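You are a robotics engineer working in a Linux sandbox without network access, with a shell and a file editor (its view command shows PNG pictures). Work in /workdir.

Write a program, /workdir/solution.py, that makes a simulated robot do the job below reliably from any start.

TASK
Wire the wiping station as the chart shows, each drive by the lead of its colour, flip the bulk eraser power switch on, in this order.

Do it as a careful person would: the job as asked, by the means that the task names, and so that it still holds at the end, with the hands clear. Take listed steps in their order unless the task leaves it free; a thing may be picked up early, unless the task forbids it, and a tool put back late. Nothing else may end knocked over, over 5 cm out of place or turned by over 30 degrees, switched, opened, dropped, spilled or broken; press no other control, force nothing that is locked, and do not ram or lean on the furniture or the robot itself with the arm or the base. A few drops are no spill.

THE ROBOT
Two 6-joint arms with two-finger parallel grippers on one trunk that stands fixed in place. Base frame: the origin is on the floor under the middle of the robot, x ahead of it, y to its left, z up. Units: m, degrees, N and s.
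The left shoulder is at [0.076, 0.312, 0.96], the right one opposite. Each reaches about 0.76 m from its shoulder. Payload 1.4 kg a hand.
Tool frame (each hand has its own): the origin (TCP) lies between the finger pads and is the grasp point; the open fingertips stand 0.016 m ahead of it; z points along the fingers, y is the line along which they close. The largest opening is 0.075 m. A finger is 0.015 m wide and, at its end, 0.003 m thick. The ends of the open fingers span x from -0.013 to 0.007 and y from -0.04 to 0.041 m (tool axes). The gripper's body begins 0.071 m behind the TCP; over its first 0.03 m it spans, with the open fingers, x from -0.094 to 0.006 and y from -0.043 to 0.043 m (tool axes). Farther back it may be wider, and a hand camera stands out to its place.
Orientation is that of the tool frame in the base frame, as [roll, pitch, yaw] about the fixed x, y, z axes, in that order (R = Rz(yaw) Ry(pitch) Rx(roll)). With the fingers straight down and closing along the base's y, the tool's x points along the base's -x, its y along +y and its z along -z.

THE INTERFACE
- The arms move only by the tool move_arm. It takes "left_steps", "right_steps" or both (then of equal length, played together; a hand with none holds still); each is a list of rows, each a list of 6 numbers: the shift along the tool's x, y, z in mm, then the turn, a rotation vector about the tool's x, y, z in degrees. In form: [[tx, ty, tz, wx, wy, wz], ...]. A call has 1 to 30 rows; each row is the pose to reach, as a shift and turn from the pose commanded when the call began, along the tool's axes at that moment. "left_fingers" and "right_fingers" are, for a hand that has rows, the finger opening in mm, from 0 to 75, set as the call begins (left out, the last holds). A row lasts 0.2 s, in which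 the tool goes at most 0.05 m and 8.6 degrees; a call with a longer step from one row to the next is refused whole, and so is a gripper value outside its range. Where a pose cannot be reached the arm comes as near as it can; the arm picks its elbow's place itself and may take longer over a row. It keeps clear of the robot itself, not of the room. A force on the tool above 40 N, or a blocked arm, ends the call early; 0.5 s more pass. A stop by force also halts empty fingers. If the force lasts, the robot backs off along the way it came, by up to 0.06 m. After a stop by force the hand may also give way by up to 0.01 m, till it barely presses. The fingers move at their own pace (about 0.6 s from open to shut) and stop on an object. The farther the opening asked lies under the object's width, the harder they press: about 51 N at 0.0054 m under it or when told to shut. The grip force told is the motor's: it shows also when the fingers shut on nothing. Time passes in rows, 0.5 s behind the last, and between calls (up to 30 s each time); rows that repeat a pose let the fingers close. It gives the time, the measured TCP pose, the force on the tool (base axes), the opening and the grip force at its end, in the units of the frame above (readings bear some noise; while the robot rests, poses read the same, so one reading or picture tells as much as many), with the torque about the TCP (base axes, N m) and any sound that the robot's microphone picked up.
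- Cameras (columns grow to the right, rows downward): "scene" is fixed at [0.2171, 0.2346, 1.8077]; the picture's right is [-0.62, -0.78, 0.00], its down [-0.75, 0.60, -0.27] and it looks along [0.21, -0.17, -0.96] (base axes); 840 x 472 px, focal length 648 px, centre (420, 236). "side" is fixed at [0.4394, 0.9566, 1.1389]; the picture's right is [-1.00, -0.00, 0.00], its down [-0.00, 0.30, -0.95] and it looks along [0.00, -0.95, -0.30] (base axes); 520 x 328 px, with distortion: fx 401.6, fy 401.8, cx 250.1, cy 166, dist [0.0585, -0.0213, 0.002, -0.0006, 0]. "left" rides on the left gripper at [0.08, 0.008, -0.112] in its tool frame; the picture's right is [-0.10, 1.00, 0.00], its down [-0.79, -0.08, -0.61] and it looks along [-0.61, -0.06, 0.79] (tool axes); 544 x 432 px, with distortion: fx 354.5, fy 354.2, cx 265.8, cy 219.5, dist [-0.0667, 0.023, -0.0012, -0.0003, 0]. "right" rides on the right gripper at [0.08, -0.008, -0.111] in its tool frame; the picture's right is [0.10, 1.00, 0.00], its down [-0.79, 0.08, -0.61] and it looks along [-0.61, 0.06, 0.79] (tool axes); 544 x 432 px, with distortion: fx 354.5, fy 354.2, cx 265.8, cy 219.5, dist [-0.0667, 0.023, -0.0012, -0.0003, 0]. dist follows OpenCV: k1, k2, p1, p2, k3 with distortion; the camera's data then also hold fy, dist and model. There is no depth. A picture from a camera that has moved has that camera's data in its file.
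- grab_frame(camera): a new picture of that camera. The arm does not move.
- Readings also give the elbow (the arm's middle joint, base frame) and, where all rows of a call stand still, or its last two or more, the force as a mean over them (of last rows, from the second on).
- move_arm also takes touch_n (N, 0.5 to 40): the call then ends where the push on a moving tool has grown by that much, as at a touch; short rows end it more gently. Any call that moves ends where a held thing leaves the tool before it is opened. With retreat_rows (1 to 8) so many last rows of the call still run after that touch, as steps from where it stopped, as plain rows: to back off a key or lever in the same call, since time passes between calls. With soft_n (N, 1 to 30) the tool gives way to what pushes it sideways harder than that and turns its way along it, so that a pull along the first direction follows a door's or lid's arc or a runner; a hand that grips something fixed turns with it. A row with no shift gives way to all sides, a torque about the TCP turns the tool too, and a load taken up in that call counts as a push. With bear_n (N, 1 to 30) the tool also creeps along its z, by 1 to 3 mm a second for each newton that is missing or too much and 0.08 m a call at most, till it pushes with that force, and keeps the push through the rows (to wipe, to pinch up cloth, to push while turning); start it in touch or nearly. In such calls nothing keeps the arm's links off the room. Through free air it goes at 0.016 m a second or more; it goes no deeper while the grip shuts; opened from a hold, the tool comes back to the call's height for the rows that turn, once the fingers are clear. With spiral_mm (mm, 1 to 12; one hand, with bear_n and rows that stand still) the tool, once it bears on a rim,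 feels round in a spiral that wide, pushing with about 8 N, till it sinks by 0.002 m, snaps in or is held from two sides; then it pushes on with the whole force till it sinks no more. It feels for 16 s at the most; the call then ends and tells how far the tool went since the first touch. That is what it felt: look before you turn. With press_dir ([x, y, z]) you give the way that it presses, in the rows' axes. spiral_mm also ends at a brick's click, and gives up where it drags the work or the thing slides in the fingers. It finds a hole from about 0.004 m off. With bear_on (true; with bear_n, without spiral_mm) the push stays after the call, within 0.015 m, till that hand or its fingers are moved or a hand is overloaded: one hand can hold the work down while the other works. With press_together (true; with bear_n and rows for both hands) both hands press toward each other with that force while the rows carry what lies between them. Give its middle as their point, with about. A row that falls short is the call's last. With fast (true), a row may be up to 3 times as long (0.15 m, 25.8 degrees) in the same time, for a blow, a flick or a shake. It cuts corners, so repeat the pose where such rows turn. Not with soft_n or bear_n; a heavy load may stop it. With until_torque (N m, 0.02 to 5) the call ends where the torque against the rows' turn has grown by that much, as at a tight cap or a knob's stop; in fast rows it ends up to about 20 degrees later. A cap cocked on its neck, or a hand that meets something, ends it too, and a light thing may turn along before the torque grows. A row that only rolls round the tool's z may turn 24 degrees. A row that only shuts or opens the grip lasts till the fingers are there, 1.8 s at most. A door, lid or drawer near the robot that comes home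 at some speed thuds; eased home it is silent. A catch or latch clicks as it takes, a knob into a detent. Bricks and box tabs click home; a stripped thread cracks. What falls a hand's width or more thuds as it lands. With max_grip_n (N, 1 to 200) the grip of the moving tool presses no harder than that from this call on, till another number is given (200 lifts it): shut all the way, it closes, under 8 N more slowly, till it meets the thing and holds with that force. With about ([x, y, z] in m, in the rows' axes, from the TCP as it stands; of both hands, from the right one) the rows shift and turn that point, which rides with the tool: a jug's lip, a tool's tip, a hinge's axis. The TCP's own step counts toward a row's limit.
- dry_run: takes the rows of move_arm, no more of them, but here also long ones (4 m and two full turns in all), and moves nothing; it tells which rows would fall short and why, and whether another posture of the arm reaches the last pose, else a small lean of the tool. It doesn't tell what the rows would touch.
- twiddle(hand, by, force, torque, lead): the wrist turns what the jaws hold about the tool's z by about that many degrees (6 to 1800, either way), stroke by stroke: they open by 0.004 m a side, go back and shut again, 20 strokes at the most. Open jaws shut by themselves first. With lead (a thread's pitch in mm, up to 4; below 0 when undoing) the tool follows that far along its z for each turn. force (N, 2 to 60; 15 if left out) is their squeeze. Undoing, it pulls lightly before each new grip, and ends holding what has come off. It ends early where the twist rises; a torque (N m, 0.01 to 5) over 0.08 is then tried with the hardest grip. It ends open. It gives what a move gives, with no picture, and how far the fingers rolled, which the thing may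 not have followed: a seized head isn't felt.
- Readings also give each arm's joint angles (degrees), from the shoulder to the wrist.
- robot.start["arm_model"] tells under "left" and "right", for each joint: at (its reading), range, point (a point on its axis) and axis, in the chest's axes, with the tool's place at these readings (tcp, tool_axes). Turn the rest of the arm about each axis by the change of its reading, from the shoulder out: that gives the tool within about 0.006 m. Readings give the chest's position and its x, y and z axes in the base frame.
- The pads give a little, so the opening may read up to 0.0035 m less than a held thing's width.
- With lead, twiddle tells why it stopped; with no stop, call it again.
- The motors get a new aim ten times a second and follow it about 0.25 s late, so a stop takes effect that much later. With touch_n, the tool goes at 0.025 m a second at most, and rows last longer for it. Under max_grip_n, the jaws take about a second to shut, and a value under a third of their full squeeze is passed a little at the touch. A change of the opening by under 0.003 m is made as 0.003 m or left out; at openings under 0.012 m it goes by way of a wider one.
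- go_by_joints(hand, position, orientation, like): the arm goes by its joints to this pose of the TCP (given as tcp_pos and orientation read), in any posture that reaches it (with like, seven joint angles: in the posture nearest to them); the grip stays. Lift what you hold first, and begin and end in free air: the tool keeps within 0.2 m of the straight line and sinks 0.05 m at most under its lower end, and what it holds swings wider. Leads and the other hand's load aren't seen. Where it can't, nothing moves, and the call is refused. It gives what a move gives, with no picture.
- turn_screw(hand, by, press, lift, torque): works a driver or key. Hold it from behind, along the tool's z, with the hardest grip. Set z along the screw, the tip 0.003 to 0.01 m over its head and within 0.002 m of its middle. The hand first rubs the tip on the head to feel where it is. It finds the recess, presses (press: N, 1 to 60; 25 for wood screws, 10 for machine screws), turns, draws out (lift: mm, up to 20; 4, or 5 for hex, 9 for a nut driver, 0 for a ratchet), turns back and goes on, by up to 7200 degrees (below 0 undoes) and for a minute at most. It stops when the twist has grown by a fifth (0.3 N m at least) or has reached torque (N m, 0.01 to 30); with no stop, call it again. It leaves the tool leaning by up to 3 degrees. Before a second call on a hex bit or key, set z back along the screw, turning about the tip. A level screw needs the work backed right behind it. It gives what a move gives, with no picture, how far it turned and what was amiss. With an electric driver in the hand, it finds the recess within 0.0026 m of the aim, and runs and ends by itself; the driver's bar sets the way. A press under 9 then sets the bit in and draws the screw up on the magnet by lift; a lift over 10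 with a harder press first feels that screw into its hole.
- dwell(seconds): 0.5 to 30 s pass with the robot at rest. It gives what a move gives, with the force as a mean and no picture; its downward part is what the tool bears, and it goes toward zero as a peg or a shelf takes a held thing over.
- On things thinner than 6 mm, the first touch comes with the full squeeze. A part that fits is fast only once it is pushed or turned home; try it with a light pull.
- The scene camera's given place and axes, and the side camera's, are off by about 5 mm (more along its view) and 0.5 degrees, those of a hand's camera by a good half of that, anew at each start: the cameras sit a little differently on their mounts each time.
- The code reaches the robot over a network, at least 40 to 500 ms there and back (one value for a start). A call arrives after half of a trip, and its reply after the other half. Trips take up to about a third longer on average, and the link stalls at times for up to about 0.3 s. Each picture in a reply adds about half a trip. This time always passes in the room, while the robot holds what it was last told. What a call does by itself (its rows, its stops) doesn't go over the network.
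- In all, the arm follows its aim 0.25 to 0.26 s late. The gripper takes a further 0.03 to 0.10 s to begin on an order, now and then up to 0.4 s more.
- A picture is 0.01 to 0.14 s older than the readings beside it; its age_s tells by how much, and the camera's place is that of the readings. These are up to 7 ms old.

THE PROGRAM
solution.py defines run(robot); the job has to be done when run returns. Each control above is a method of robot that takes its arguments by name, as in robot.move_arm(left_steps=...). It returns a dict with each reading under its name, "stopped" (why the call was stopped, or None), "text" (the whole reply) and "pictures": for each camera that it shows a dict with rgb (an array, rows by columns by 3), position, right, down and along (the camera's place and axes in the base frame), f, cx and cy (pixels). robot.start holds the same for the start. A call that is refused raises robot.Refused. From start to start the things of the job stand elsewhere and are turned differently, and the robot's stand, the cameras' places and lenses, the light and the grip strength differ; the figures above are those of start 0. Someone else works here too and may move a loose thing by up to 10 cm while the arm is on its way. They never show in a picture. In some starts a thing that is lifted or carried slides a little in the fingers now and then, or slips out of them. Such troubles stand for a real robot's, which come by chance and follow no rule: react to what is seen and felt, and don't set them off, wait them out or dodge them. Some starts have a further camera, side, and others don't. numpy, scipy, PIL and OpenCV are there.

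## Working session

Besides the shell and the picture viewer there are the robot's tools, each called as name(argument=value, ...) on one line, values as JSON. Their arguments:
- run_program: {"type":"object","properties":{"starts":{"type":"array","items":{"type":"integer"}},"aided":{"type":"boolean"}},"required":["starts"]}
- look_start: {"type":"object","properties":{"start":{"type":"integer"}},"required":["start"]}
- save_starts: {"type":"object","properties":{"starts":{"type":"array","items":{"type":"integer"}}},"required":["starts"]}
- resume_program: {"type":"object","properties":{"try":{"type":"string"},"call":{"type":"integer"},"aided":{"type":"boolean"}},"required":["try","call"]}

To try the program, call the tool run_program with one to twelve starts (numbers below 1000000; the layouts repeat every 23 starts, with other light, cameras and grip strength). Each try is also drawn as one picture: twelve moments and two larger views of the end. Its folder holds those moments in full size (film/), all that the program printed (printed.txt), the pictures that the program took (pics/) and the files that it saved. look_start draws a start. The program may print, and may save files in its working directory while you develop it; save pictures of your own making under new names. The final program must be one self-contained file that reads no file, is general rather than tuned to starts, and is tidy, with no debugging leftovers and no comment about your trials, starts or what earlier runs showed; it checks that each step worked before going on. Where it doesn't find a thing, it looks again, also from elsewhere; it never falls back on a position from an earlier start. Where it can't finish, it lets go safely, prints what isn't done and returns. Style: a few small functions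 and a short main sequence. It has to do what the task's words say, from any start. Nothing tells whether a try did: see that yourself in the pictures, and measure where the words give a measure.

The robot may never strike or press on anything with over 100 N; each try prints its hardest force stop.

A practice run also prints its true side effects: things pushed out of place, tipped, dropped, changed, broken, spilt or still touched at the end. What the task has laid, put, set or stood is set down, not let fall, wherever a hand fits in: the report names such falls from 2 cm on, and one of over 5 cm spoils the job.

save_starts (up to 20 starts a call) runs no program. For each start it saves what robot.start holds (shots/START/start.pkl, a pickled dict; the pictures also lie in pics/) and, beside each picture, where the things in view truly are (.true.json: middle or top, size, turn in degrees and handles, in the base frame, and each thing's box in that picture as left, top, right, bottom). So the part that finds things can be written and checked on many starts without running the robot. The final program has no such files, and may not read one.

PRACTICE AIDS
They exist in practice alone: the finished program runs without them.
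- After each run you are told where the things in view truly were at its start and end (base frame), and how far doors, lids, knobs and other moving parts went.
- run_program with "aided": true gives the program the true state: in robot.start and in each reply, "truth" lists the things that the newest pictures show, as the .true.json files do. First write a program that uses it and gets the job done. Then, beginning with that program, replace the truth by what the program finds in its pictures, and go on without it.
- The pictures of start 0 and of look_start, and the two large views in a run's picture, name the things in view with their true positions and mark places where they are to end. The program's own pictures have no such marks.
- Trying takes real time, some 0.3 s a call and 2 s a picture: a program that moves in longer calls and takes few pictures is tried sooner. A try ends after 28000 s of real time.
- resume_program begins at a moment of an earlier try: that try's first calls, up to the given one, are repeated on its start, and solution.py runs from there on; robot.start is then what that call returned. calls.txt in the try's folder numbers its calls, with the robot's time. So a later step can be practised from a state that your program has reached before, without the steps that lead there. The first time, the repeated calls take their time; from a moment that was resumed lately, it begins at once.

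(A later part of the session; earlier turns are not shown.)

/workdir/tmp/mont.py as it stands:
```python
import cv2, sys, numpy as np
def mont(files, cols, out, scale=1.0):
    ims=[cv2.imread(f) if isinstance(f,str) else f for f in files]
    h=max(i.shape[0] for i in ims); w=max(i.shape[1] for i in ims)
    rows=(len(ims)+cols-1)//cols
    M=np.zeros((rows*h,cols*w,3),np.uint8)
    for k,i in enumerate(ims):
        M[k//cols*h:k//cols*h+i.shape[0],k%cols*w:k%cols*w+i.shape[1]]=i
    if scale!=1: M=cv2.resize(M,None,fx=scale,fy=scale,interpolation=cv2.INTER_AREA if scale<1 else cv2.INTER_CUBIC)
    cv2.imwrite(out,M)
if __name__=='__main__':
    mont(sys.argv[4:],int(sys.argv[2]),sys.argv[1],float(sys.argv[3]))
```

View /workdir/tmp/a.png

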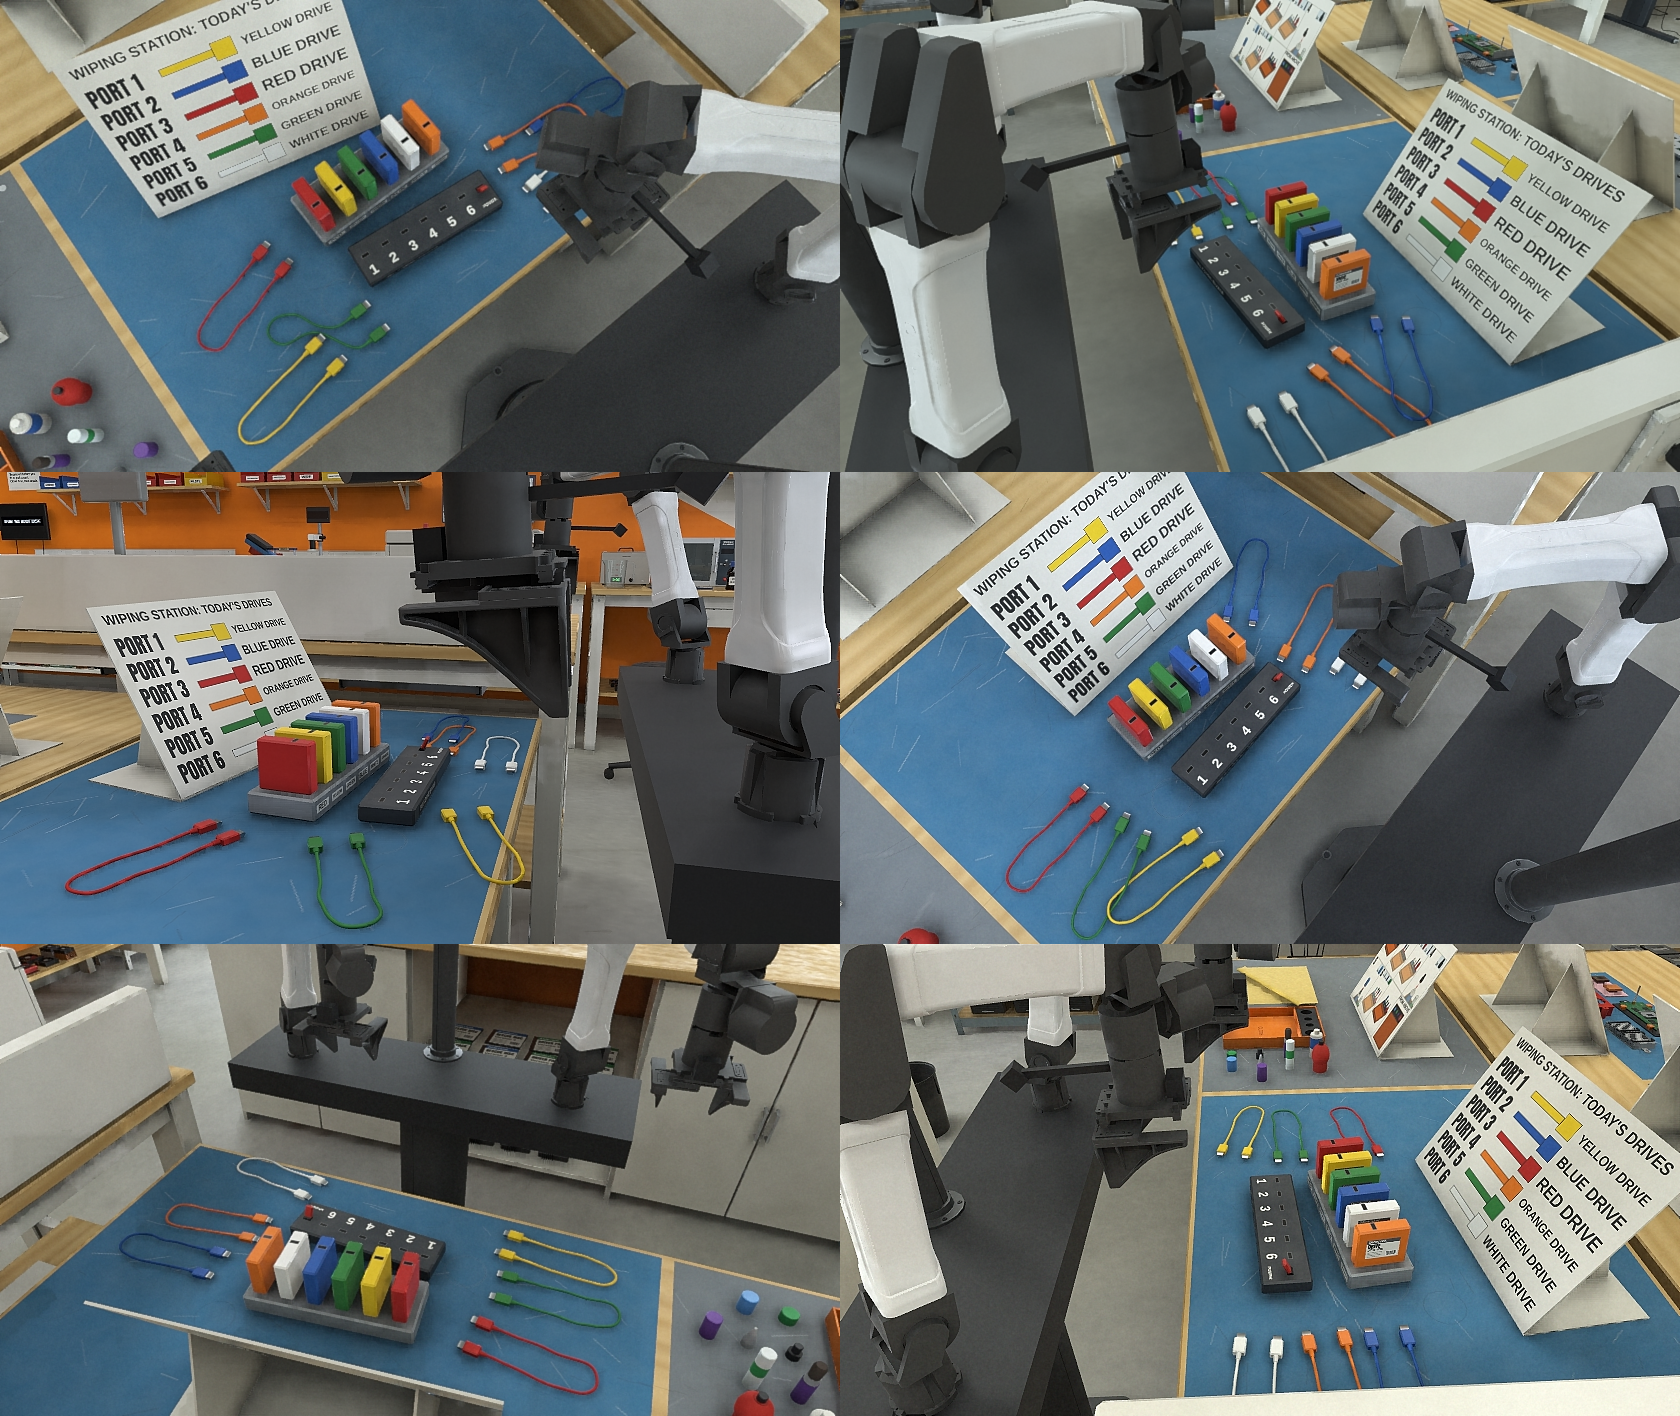

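View /workdir/tmp/b.png

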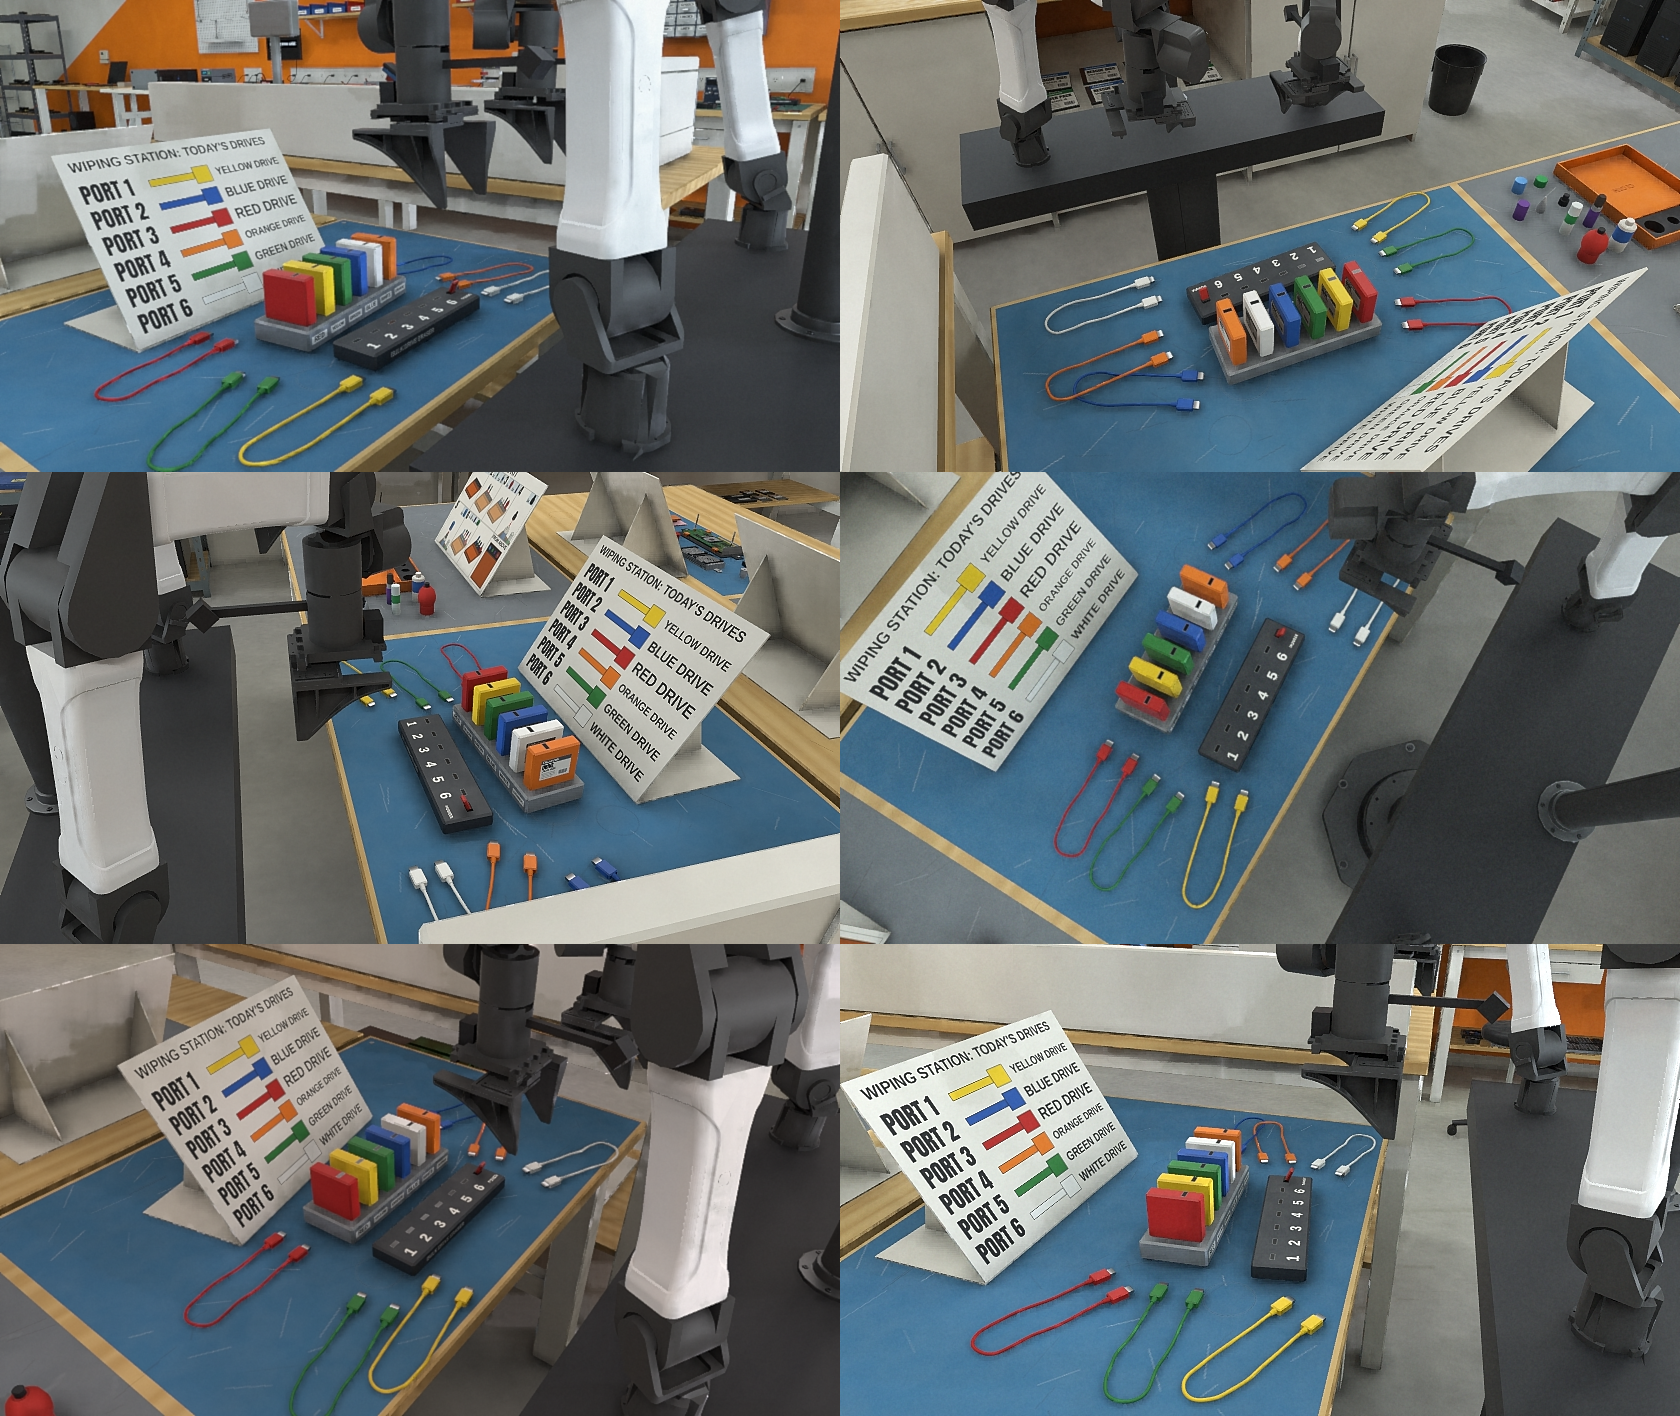

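View /workdir/tmp/c.png

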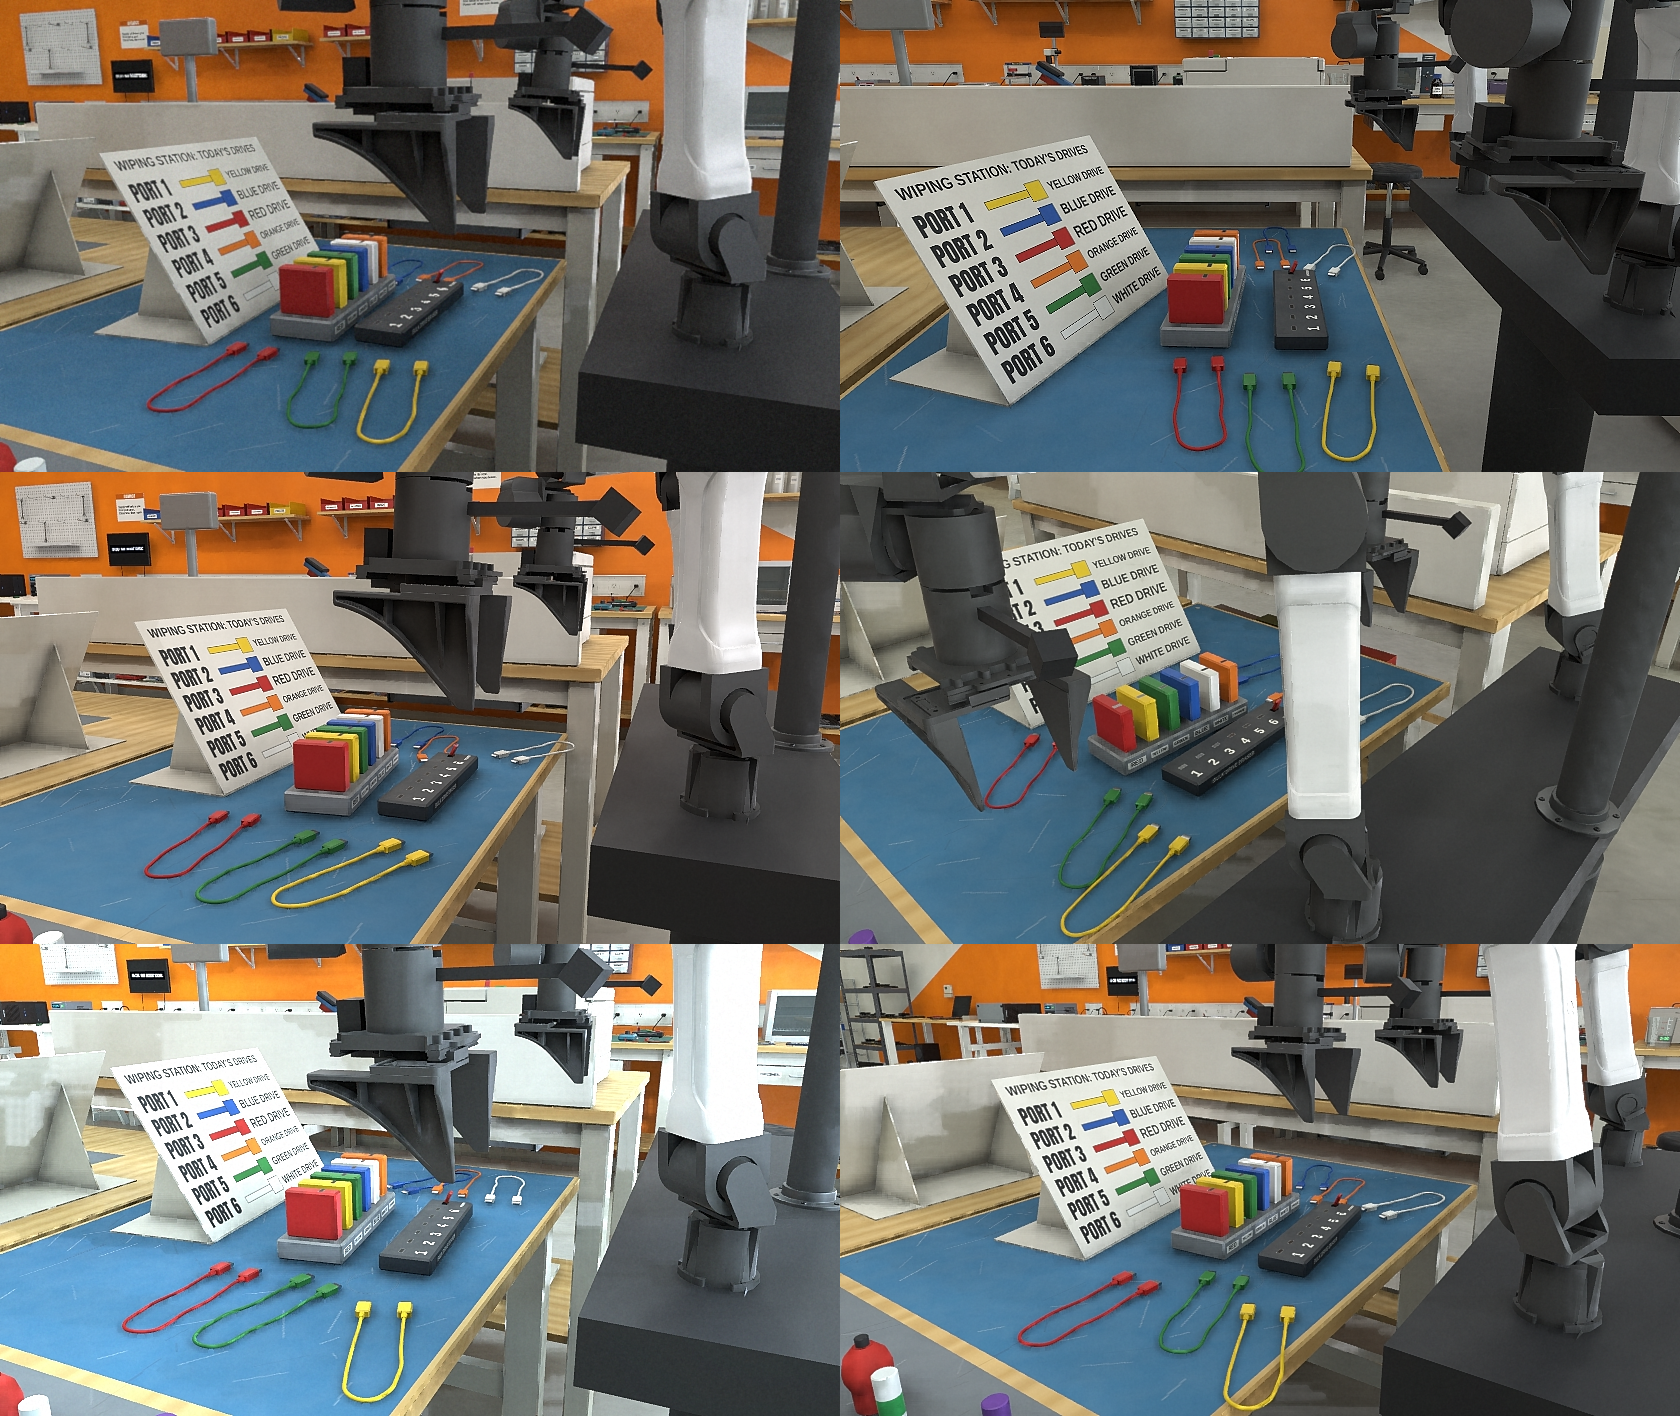

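View /workdir/tmp/d.png

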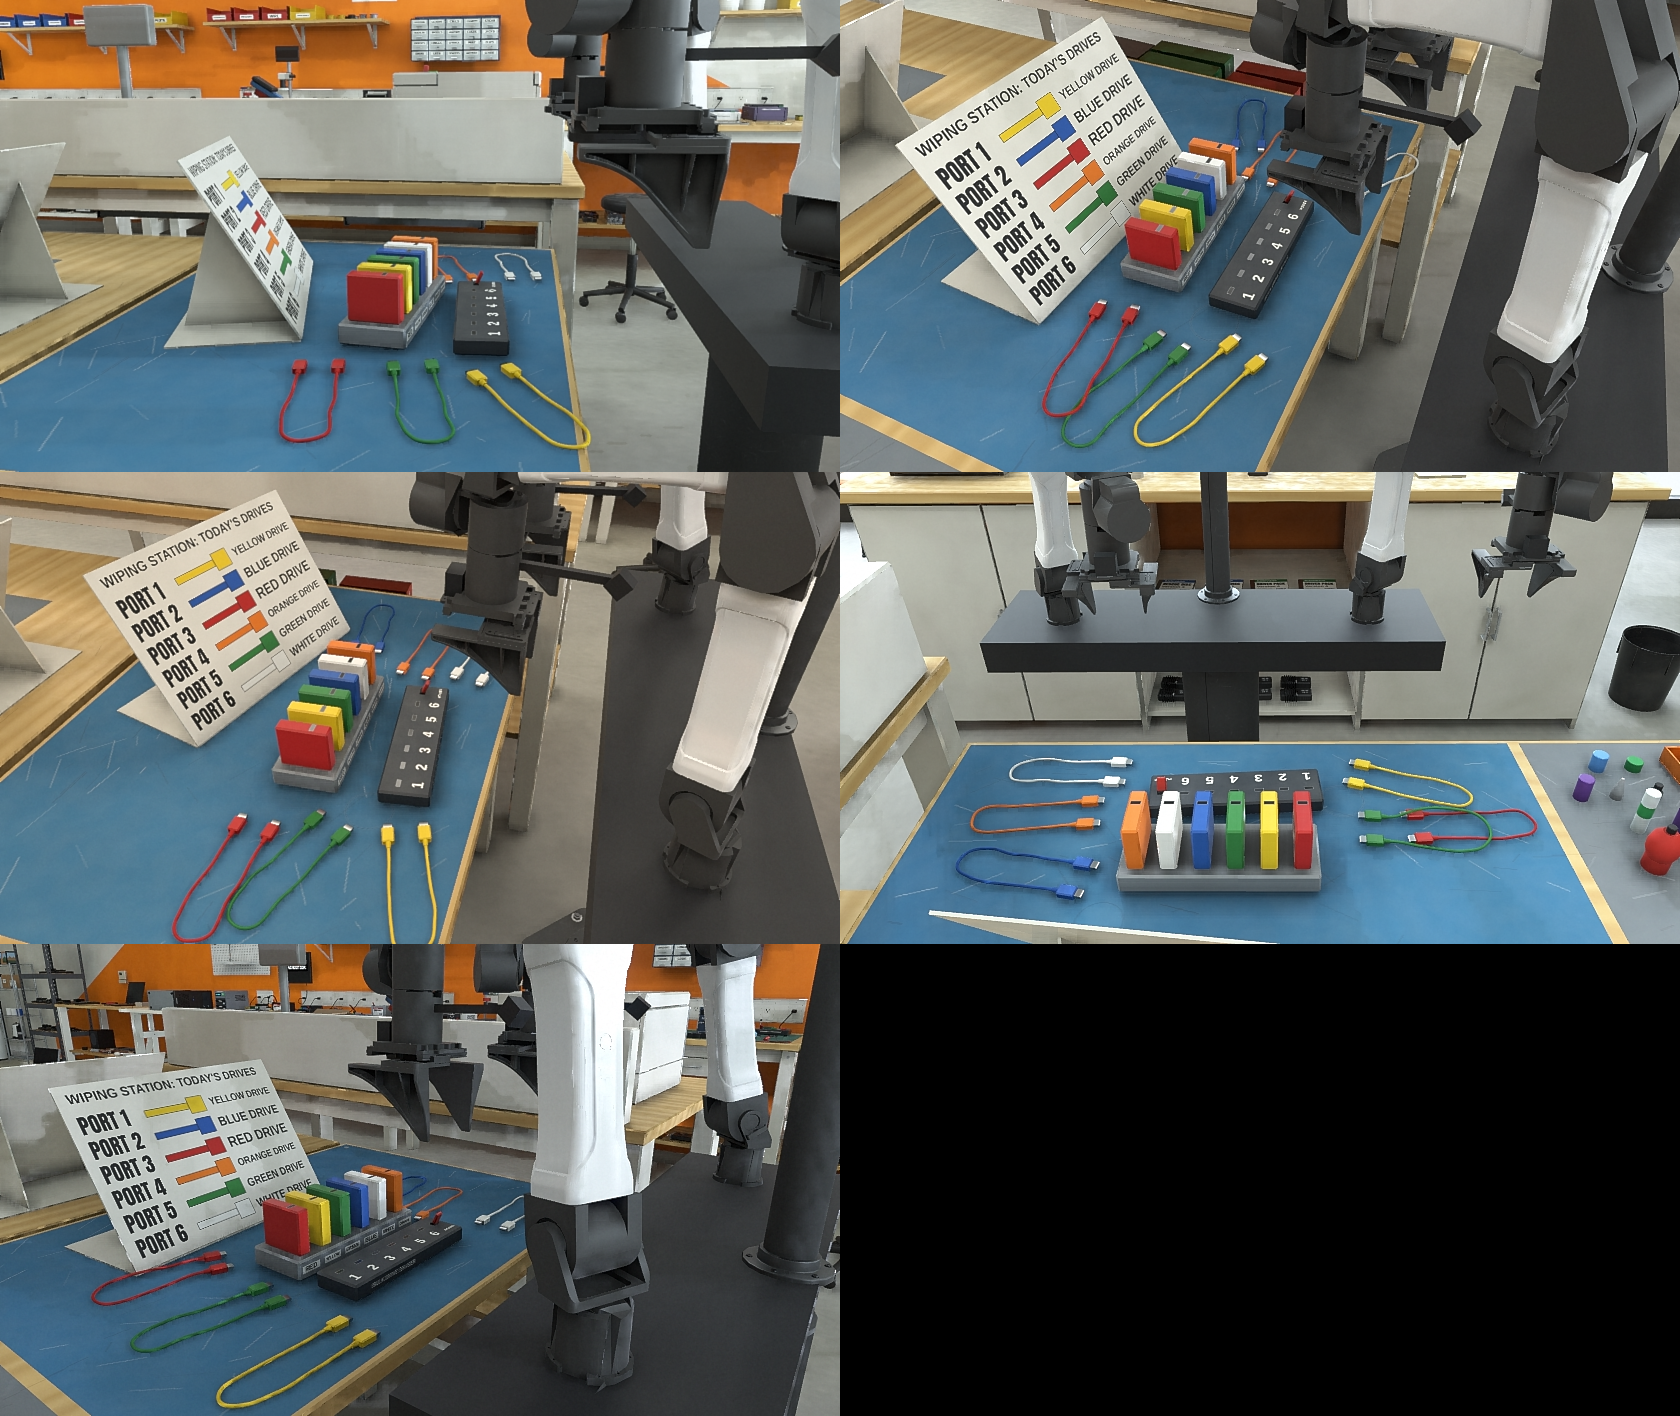

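```bash
cd /workdir; python3 -c "
import json,glob,pickle
for s in range(23):
    T={}
    for f in glob.glob(f'shots/{s}/pics/*.true.json'):
        for t in json.load(open(f))['things']:
            T[(t['name'],tuple(t['centre']))]=t
    d=pickle.load(open(f'shots/{s}/start.pkl','rb'))
    print(s,d['left_tcp_pos'],d['right_tcp_pos'],d['chest position'],list(d['pictures']),d['pictures']['left']['rgb'].shape, round(d['pictures']['left']['f']))
    print('    ',' '.join(f\"{k[0][:3]}({k[1][0]:.2f},{k[1][1]:.2f},{T[k]['yaw']:.0f})\" for k in sorted(T) if 'plug' in k[0]), set(k[1][2] for k in T if 'plug' in k[0]), set(k[0] for k in T if 'plug' not in k[0] and 'lead' not in k[0]))
"
```

```text
0 [0.2482, 0.48, 1.0008] [0.2543, -0.0953, 1.0038] [0.0, 0.0, 0.96] ['scene', 'right', 'left', 'side'] (432, 544, 3) 354
     blu(0.45,-0.24,0) blu(0.50,-0.24,0) gre(0.38,0.20,-178) gre(0.43,0.21,-178) red(0.57,0.26,-164) red(0.61,0.28,-164) whi(0.37,-0.17,4) whi(0.42,-0.17,4) yel(0.38,0.29,-172) yel(0.43,0.30,-172) {0.745} set()
1 [0.3272, 0.2188, 1.003] [0.2604, -0.0863, 1.0033] [0.0, 0.0, 0.9599] ['scene', 'right', 'left', 'side'] (432, 544, 3) 354
     blu(0.61,-0.10,-17) blu(0.66,-0.12,-19) gre(0.47,0.24,179) gre(0.53,0.24,179) red(0.46,0.31,-172) red(0.51,0.32,-173) whi(0.38,-0.20,7) whi(0.43,-0.19,7) yel(0.36,0.23,180) yel(0.41,0.23,180) {0.745} set()
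2 [0.2513, 0.4716, 1.0008] [0.2633, -0.5761, 1.0083] [0.0, 0.0, 0.96] ['scene', 'right', 'left', 'side'] (432, 544, 3) 354
     blu(0.46,-0.22,1) blu(0.51,-0.22,0) gre(0.49,0.23,-153) gre(0.53,0.25,-153) red(0.64,0.26,154) red(0.69,0.24,154) whi(0.34,-0.09,2) whi(0.39,-0.09,2) yel(0.35,0.11,-155) yel(0.40,0.13,-155) {0.745} set()
3 [0.242, 0.4874, 1.0028] [0.2541, -0.0965, 1.0031] [-0.0, -0.0, 0.96] ['scene', 'right', 'left', 'side'] (432, 544, 3) 354
     blu(0.59,-0.14,30) blu(0.63,-0.12,30) gre(0.45,0.30,-159) gre(0.50,0.30,-163) red(0.54,0.32,180) red(0.59,0.31,180) whi(0.35,-0.17,5) whi(0.40,-0.17,5) yel(0.35,0.25,165) yel(0.40,0.24,165) {0.745, 0.746} set()
4 [0.246, 0.4834, 1.0002] [0.263, -0.0652, 1.0035] [0.0001, 0.0002, 0.9601] ['scene', 'right', 'left', 'side'] (432, 544, 3) 354
     blu(0.58,-0.19,3) blu(0.63,-0.19,3) gre(0.46,0.29,-180) gre(0.51,0.29,-180) red(0.56,0.28,174) red(0.61,0.27,174) whi(0.34,-0.12,-10) whi(0.39,-0.13,-10) yel(0.36,0.28,176) yel(0.41,0.27,176) {0.745} set()
5 [0.3249, 0.2255, 1.0035] [0.2556, -0.0925, 1.003] [-0.0, 0.0001, 0.96] ['scene', 'right', 'left', 'side'] (432, 544, 3) 354
     blu(0.57,-0.17,2) blu(0.62,-0.17,2) gre(0.47,0.27,179) gre(0.53,0.27,179) red(0.62,0.27,-173) red(0.67,0.28,-173) whi(0.39,-0.17,-8) whi(0.44,-0.18,-8) yel(0.37,0.30,165) yel(0.42,0.29,165) {0.745} set()
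6 [0.2787, 0.1833, 1.0027] [0.3083, -0.1227, 1.0035] [0.0, -0.0002, 0.9598] ['scene', 'right', 'left', 'side'] (432, 544, 3) 354
     blu(0.64,-0.12,-15) blu(0.69,-0.13,-15) gre(0.50,0.28,-161) gre(0.55,0.29,-161) red(0.64,0.23,-174) red(0.69,0.24,-174) whi(0.39,-0.16,-11) whi(0.44,-0.17,-11) yel(0.37,0.22,178) yel(0.42,0.21,178) {0.745} set()
7 [0.285, 0.1757, 1.0028] [0.2542, -0.0946, 1.0036] [-0.0, 0.0, 0.9601] ['scene', 'right', 'left', 'side'] (432, 544, 3) 354
     blu(0.58,-0.14,-24) blu(0.62,-0.17,-25) gre(0.45,0.29,-177) gre(0.50,0.29,-177) red(0.57,0.25,163) red(0.62,0.24,163) whi(0.36,-0.17,1) whi(0.41,-0.17,1) yel(0.36,0.28,-160) yel(0.41,0.29,-160) {0.745} set()
8 [0.2447, 0.4864, 1.0005] [0.2538, -0.0976, 1.0032] [0.0, -0.0, 0.9601] ['scene', 'right', 'left', 'side'] (432, 544, 3) 354
     blu(0.58,-0.22,19) blu(0.63,-0.20,19) gre(0.49,0.25,-164) gre(0.54,0.26,-164) red(0.59,0.28,-178) red(0.64,0.29,-178) whi(0.38,-0.15,7) whi(0.41,-0.15,8) yel(0.39,0.28,-156) yel(0.44,0.30,-156) {0.745} set()
9 [0.2461, 0.482, 1.0013] [0.3079, -0.1266, 1.0034] [0.0, 0.0001, 0.9601] ['scene', 'right', 'left', 'side'] (432, 544, 3) 354
     blu(0.61,-0.14,-21) blu(0.66,-0.16,-21) gre(0.48,0.28,174) gre(0.53,0.28,174) red(0.57,0.27,-178) red(0.62,0.27,-178) whi(0.35,-0.13,-1) whi(0.40,-0.14,-1) yel(0.38,0.23,-166) yel(0.43,0.24,-166) {0.745} set()
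10 [0.3009, 0.1434, 1.0033] [0.2598, -0.0873, 1.0028] [-0.0, -0.0, 0.96] ['scene', 'right', 'left', 'side'] (432, 544, 3) 354
     blu(0.62,-0.17,-17) blu(0.67,-0.18,-17) gre(0.40,0.28,-168) gre(0.45,0.29,-168) red(0.58,0.26,-179) red(0.63,0.26,-179) whi(0.37,-0.12,-22) whi(0.41,-0.14,-22) yel(0.34,0.19,-172) yel(0.39,0.20,-172) {0.745} set()
11 [0.2902, 0.1645, 1.0032] [0.2645, -0.5747, 1.0059] [-0.0, 0.0001, 0.9601] ['scene', 'right', 'left', 'side'] (432, 544, 3) 354
     blu(0.58,-0.21,-7) blu(0.62,-0.21,0) gre(0.51,0.23,-180) gre(0.56,0.23,-180) red(0.61,0.25,145) red(0.65,0.23,145) whi(0.38,-0.18,-17) whi(0.42,-0.20,-17) yel(0.35,0.24,152) yel(0.40,0.22,152) {0.745, 0.746} set()
12 [0.2467, 0.4803, 1.0006] [0.2589, -0.0903, 1.0031] [0.0001, 0.0, 0.96] ['scene', 'right', 'left', 'side'] (432, 544, 3) 354
     blu(0.57,-0.12,4) blu(0.62,-0.12,4) gre(0.48,0.24,-159) gre(0.53,0.25,-159) red(0.59,0.26,180) red(0.64,0.26,180) whi(0.37,-0.13,-15) whi(0.42,-0.14,-15) yel(0.38,0.23,-164) yel(0.43,0.25,-164) {0.745} set()
13 [0.2396, 0.4897, 1.0003] [0.26, -0.087, 1.0032] [-0.0, 0.0001, 0.9601] ['scene', 'right', 'left', 'side'] (432, 544, 3) 354
     blu(0.45,-0.24,5) blu(0.50,-0.24,3) gre(0.47,0.29,-177) gre(0.52,0.29,-177) red(0.56,0.24,-173) red(0.61,0.25,-173) whi(0.37,-0.11,-23) whi(0.42,-0.13,-23) yel(0.36,0.27,170) yel(0.41,0.26,170) {0.745, 0.746} set()
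14 [0.2461, 0.4838, 1.001] [0.2564, -0.0891, 1.0034] [0.0, 0.0002, 0.96] ['scene', 'right', 'left', 'side'] (432, 544, 3) 354
     blu(0.56,-0.20,2) blu(0.61,-0.20,2) gre(0.49,0.29,165) gre(0.54,0.28,165) red(0.64,0.25,-173) red(0.69,0.26,-173) whi(0.35,-0.17,-29) whi(0.40,-0.20,-29) yel(0.38,0.28,155) yel(0.42,0.26,155) {0.745} set()
15 [0.2468, 0.4772, 1.0281] [0.2631, -0.0711, 1.0032] [-0.0001, 0.0001, 0.96] ['scene', 'right', 'left', 'side'] (432, 544, 3) 354
     blu(0.62,-0.16,-9) blu(0.67,-0.17,-9) gre(0.46,0.22,-152) gre(0.50,0.24,-152) red(0.69,0.21,-146) red(0.73,0.23,-146) whi(0.36,-0.18,-8) whi(0.41,-0.18,-8) yel(0.35,0.25,-167) yel(0.40,0.26,-167) {0.745} set()
16 [0.2452, 0.4795, 1.0019] [0.2607, -0.08, 1.003] [-0.0, -0.0, 0.9599] ['scene', 'right', 'left', 'side'] (432, 544, 3) 354
     blu(0.59,-0.18,-25) blu(0.63,-0.20,-25) gre(0.50,0.27,166) gre(0.55,0.26,166) red(0.63,0.27,177) red(0.68,0.27,177) whi(0.38,-0.20,11) whi(0.43,-0.19,11) yel(0.39,0.28,-159) yel(0.44,0.30,-159) {0.745} set()
17 [0.3292, 0.2212, 1.0029] [0.308, -0.1216, 1.0031] [0.0002, -0.0002, 0.9599] ['scene', 'right', 'left', 'side'] (432, 544, 3) 354
     blu(0.57,-0.22,22) blu(0.61,-0.20,22) gre(0.45,0.23,-162) gre(0.50,0.24,-162) red(0.55,0.31,179) red(0.60,0.31,179) whi(0.39,-0.14,-20) whi(0.43,-0.15,-20) yel(0.35,0.27,-153) yel(0.40,0.29,-153) {0.745} set()
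18 [0.2472, 0.481, 1.0008] [0.2555, -0.0887, 1.0038] [0.0002, 0.0001, 0.9602] ['scene', 'right', 'left', 'side'] (432, 544, 3) 354
     blu(0.60,-0.17,-18) blu(0.65,-0.18,-17) gre(0.49,0.23,-164) gre(0.54,0.25,-164) red(0.61,0.25,-169) red(0.66,0.26,-169) whi(0.36,-0.19,11) whi(0.41,-0.18,11) yel(0.39,0.23,-147) yel(0.43,0.26,-147) {0.745} set()
19 [0.2796, 0.1825, 1.0034] [0.2613, -0.073, 1.0035] [-0.0, 0.0, 0.9601] ['scene', 'right', 'left', 'side'] (432, 544, 3) 354
     blu(0.58,-0.21,21) blu(0.63,-0.20,21) gre(0.48,0.29,167) gre(0.53,0.28,163) red(0.58,0.26,-172) red(0.63,0.27,-173) whi(0.36,-0.14,-30) whi(0.41,-0.16,-30) yel(0.38,0.26,160) yel(0.43,0.25,161) {0.745} set()
20 [0.2796, 0.1829, 1.003] [0.2629, -0.0687, 1.0031] [-0.0, 0.0001, 0.9601] ['scene', 'right', 'left', 'side'] (432, 544, 3) 354
     blu(0.59,-0.20,8) blu(0.64,-0.19,8) gre(0.49,0.27,161) gre(0.53,0.26,162) red(0.58,0.29,177) red(0.63,0.29,-180) whi(0.37,-0.14,-10) whi(0.42,-0.15,-10) yel(0.38,0.24,-160) yel(0.42,0.26,-160) {0.745} set()
21 [0.2488, 0.4827, 1.0003] [0.3066, -0.1267, 1.0031] [-0.0001, 0.0, 0.96] ['scene', 'right', 'left', 'side'] (432, 544, 3) 354
     blu(0.60,-0.16,-12) blu(0.65,-0.17,-12) gre(0.51,0.26,175) gre(0.56,0.25,175) red(0.50,0.32,-177) red(0.55,0.32,-177) whi(0.38,-0.15,-4) whi(0.42,-0.15,-4) yel(0.38,0.26,161) yel(0.43,0.24,161) {0.745} set()
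22 [0.2903, 0.1692, 1.0039] [0.2614, -0.0776, 1.0034] [-0.0, -0.0001, 0.96] ['scene', 'right', 'left', 'side'] (432, 544, 3) 354
     blu(0.63,-0.13,11) blu(0.68,-0.12,11) gre(0.50,0.26,168) gre(0.55,0.25,168) red(0.65,0.25,155) red(0.69,0.23,155) whi(0.39,-0.16,2) whi(0.43,-0.16,2) yel(0.35,0.26,175) yel(0.40,0.25,175) {0.745} set()
```

```bash
cd /workdir; cat > dev.py <<'E'
import numpy as np, cv2, json, pickle, time
from scipy.spatial.transform import Rotation as Rot
np.set_printoptions(precision=4, suppress=True, linewidth=160)
def rpy(o): return Rot.from_euler('xyz', o, degrees=True).as_matrix()
def rv(v): return Rot.from_rotvec(v, degrees=True).as_matrix()
DOWN=np.diag([-1.,1,-1])
def toolR(yaw=0, tilt=0, roll=0):
    # tilt>0: fingers lean forward (camera goes low)
    return rv([0,0,yaw]) @ rv([0,-tilt,0]) @ rv([roll,0,0]) @ DOWN
class Dev:
    def __init__(s, robot):
        s.r=robot; s.last=robot.start; s.n=0; s.log=[]
    def pose(s,h):
        return np.array(s.last[h+'_tcp_pos']), rpy(s.last[h+'_orientation'])
    def call(s,name,**k):
        t=time.time()
        r=getattr(s.r,name)(**k)
        if 'left_tcp_pos' in r: s.last=r
        s.dt=time.time()-t
        return r
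    def rows(s,h,p,R,step=45,turn=8):
        p0,R0=s.pose(h)
        d=R0.T@(np.array(p)-p0)*1000; w=Rot.from_matrix(R0.T@R).as_rotvec(degrees=True)
        n=int(max(1,np.ceil(np.linalg.norm(d)/step),np.ceil(np.linalg.norm(w)/turn)))
        return [list(map(float,np.r_[d,w]*(i+1)/n)) for i in range(n)]
    def go(s,h,p,R,fingers=None,step=45,turn=8,hold=0,**k):
        rows=s.rows(h,p,R,step,turn)
        rows+= [rows[-1]]*hold
        if len(rows)>30: rows=rows[:30]
        k[h+'_steps']=rows
        if fingers is not None: k[h+'_fingers']=fingers
        r=s.call('move_arm',**k)
        q,Q=s.pose(h)
        print(f"go {h} t={r['t']} err={(q-p)*1000} rot={Rot.from_matrix(Q@R.T).as_rotvec(degrees=True)} F={r[h+'_ft_force']} w={r[h+'_grip_width']} J={r[h+'_joint angles']} stop={r['stopped']} pics={list(r.get('pictures',{}))} dt={s.dt:.1f}")
        return r
    def snap(s,cam,name):
        r=s.call('grab_frame',camera=cam)
        pickle.dump(dict(r,last=({k:v for k,v in s.last.items() if k!='pictures'})),open(name+'.pkl','wb'))
        cv2.imwrite(name+'.png',r['pictures'][cam]['rgb'][:,:,::-1])
        return r
E
cat > solution.py <<'E'
import sys, os
sys.path.insert(0,'/workdir')
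from dev import *
def run(robot):
    print(os.getcwd(), [a for a in dir(robot) if not a.startswith('_')])
    d=Dev(robot)
    r=d.go('right',[0.30,-0.30,1.0],toolR(0,0))
    print(r['text'])
    r=d.go('left',[0.42,0.08,0.95],toolR(0,-20))
    r=d.snap('left','a0'); print(r['text'], list(r), d.dt)
    d.go('left',[0.44,0.06,0.86],toolR(0,-20)); d.snap('left','a1')
    d.go('left',[0.42,0.06,0.80],toolR(0,0)); d.snap('left','a2')
    d.go('left',[0.42,0.06,0.90],toolR(0,0)); d.snap('left','a3')
    d.go('left',[0.53,0.06,0.87],toolR(0,0)); d.snap('left','a4')
    d.go('left',[0.45,0.06,0.95],toolR(0,40)); d.snap('left','a5')
    d.go('left',[0.41,0.27,0.90],toolR(90,0)); d.snap('left','a6')
    d.go('left',[0.41,0.29,0.785],toolR(90,0)); d.snap('left','a7')
    d.go('left',[0.41,0.29,0.785],toolR(90,30)); d.snap('left','a8')
    d.snap('scene','s8')
    d.go('left',[0.41,0.29,0.9],toolR(90,0))
E
```

```text
(no output)
```

run_program(starts=[0], aided=true)

```text
start 0: the program ran to its end; ended at 19 s after 21 calls; force stops 0; side effects: none; picture: runs/003_start0/film.png
truly, at the start (base frame, m): red drive lead middle [0.563, 0.369, 0.743]; red drive plug middle [0.567, 0.264, 0.745], turned -164.0 degrees; red drive plug middle [0.615, 0.277, 0.745], turned -164.0 degrees; yellow drive lead middle [0.392, 0.395, 0.743]; yellow drive plug middle [0.383, 0.289, 0.745], turned -172.0 degrees; yellow drive plug middle [0.432, 0.297, 0.745], turned -172.0 degrees; green drive lead middle [0.453, 0.286, 0.743]; green drive plug middle [0.382, 0.205, 0.745], turned -178.0 degrees; green drive plug middle [0.432, 0.206, 0.745], turned -178.0 degrees; blue drive lead middle [0.476, -0.345, 0.743]; blue drive plug middle [0.451, -0.242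, 0.745], turned 0.0 degrees; blue drive plug middle [0.501, -0.242, 0.745], turned 0.0 degrees; white drive lead middle [0.407, -0.271, 0.743]; white drive plug middle [0.374, -0.17, 0.745], turned 4.0 degrees; white drive plug middle [0.424, -0.167, 0.745], turned 4.0 degrees; orange drive lead middle [0.477, -0.259, 0.747]
truly, at the end (base frame, m): red drive lead middle [0.563, 0.369, 0.743]; red drive plug middle [0.567, 0.264, 0.745], turned -164.0 degrees; red drive plug middle [0.615, 0.277, 0.745], turned -164.0 degrees; yellow drive lead middle [0.392, 0.395, 0.743]; yellow drive plug middle [0.383, 0.289, 0.745], turned -172.0 degrees; yellow drive plug middle [0.432, 0.297, 0.745], turned -172.0 degrees; green drive lead middle [0.453, 0.286, 0.743]; green drive plug middle [0.382, 0.205, 0.745], turned -178.0 degrees; green drive plug middle [0.432, 0.206, 0.745], turned -178.0 degrees; blue drive lead middle [0.476, -0.345, 0.743]; blue drive plug middle [0.451, -0.242, 0.745], turned 0.0 degrees; blue drive plug middle [0.501, -0.242, 0.745], turned 0.0 degrees; white drive lead middle [0.407, -0.271, 0.743]; white drive plug middle [0.374, -0.17, 0.745], turned 4.0 degrees; white drive plug middle [0.424, -0.167, 0.745], turned 4.0 degrees; orange drive lead middle [0.477, -0.259, 0.747]
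e pics=[] dt=3.7
t: 1.6
left_tcp_pos: [0.2482, 0.48, 1.0008]
left_orientation: [179.5, -0.3, -179.4]
left_ft_force: [-0.1, -0.3, 0.6]
left_wrist_torque: [0.02, 0.0, 0.05]
left_grip_width: 0.0749
left_grip_force: 0.0
left_joint angles: [-37.5, 4.8, 0.0, 94.9, 80.2, 90.6, -37.0]
left_elbow: [0.0941, 0.3258, 1.223]
right_tcp_pos: [0.298, -0.2979, 1.0025]
right_orientation: [179.8, -0.3, 178.0]
right_ft_force: [-4.3, 0.1, -1.4]
right_wrist_torque: [0.06, 0.01, -0.07]
right_grip_width: 0.0749
right_grip_force: 0.1
right_joint angles: [0.0, 2.5, 0.0, 96.9, 80.8, 89.8, 2.0]
right_elbow: [0.0921, -0.2999, 1.224]
right joints allow a turn about the tool's z of: [120.0, -120.0]
chest position: [0.0, 0.0, 0.96]
chest axes: [[1.0, 0.0, 0.0], [0.0, 1.0, 0.0], [0.0, 0.0, 1.0]]
go left t=3.6 err=[-69.8 161.8  19.9] rot=[ 0.4273 -9.0028 -0.8323] F=[-5.9, 0.9, -2.0] w=0.0749 J=[9.4, 25.1, 0.0, 79.0, 86.8, 88.8, 8.6] stop=None pics=[] dt=4.5
taken ['stopped', 'text', 'taken', 'truth', 'pictures'] 1.288917064666748
go left t=5.0 err=[-56.4 110.5  60.9] rot=[ 0.4598 -4.9016 -0.5506] F=[-7.0, 2.4, -1.2] w=0.0749 J=[17.8, 42.1, 0.0, 65.1, 87.5, 86.0, 16.8] stop=None pics=[] dt=3.3
go left t=6.5 err=[-3.2 -2.3  6.4] rot=[-1.0999  1.8999  0.0182] F=[-3.1, 1.1, 1.7] w=0.0749 J=[30.5, 53.2, 0.0, 67.4, 60.4, 88.1, 30.5] stop=None pics=[] dt=3.0
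go left t=7.8 err=[ 12.2  -4.9 -15.9] rot=[-0.3902 -1.4028  0.7951] F=[1.0, 0.5, -1.5] w=0.0749 J=[30.6, 50.7, 0.0, 53.5, 74.3, 90.4, 31.3] stop=None pics=[] dt=3.0
go left t=9.1 err=[-66.3  -6.4  26.4] rot=[-0.6705 -2.4084  1.3851] F=[-9.0, 4.0, -1.5] w=0.0749 J=[28.9, 62.7, 0.0, 27.9, 86.9, 90.5, 30.2] stop=None pics=[] dt=2.6
go left t=10.9 err=[ -1.9   6.3 -14.3] rot=[ 0.8928  3.593  -0.2193] F=[5.2, -3.9, 1.2] w=0.0749 J=[36.0, 21.3, 0.0, 93.1, 35.1, 111.0, 29.7] stop=None pics=[] dt=3.0
go left t=14.3 err=[11.9  2.8 12.5] rot=[ 1.6331 -4.226  -1.8614] F=[1.8, -0.3, 2.2] w=0.0749 J=[-2.0, 17.7, 0.0, 99.4, 58.7, 91.4, 86.1] stop=None pics=[] dt=6.3
go left t=15.7 err=[-16.6  -4.3   0.5] rot=[-0.4529  3.1931  1.8883] F=[0.4, -0.8, 0.8] w=0.0749 J=[-5.2, 30.5, 0.0, 113.4, 39.3, 89.7, 86.6] stop=None pics=[] dt=3.2
go left t=17.2 err=[ 4.1 -9.3 -3.4] rot=[-3.5089 -1.4764 -1.5045] F=[-3.7, 1.7, 0.7] w=0.0749 J=[8.8, 32.1, 0.0, 110.9, 39.1, 116.5, 98.3] stop=None pics=[] dt=2.7
go left t=18.9 err=[  4.7   8.5 -11.6] rot=[ 4.605  -0.2155  2.0868] F=[0.0, -1.6, -1.0] w=0.0749 J=[-4.7, 20.6, 0.0, 100.6, 58.3, 94.6, 87.3] stop=None pics=[] dt=3.4
```

```bash
cd /workdir; ls runs/003_start0 runs/003_start0/pics; head -3 runs/003_start0/printed.txt; cat runs/003_start0/calls.txt | cut -c1-150 | head -8; R=runs/003_start0; python3 tmp/mont.py tmp/a.png 3 1 $R/a{0,1,2,3,4,5,6,7,8}.png
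```

```text
runs/003_start0:
a0.pkl
a0.png
a1.pkl
a1.png
a2.pkl
a2.png
a3.pkl
a3.png
a4.pkl
a4.png
a5.pkl
a5.png
a6.pkl
a6.png
a7.pkl
a7.png
a8.pkl
a8.png
calls.txt
film
film.png
pics
printed.txt
s8.pkl
s8.png
solution.py

runs/003_start0/pics:
000_left.json
000_left.png
000_right.json
000_right.png
000_scene.json
000_scene.png
000_side.json
000_side.png
003_left.json
003_left.png
005_left.json
005_left.png
008_left.json
008_left.png
010_left.json
010_left.png
012_left.json
012_left.png
015_left.json
015_left.png
017_left.json
017_left.png
019_left.json
019_left.png
022_left.json
022_left.png
023_scene.json
023_scene.png
/workdir/runs/003_start0 ['Refused', 'start']
go right t=1.6 err=[-2.   2.1  2.5] rot=[ 0.2052  0.2965 -2.0005] F=[-4.3, 0.1, -1.4] w=0.0749 J=[0.0, 2.5, 0.0, 96.9, 80.8, 89.8, 2.0] stop=None pics=[] dt=3.7
t: 1.6
1 1.6 s move_arm
2 3.6 s move_arm
3 3.7 s grab_frame
4 5.0 s move_arm
5 5.0 s grab_frame
6 6.5 s move_arm
7 6.6 s grab_frame
8 7.8 s move_arm
```

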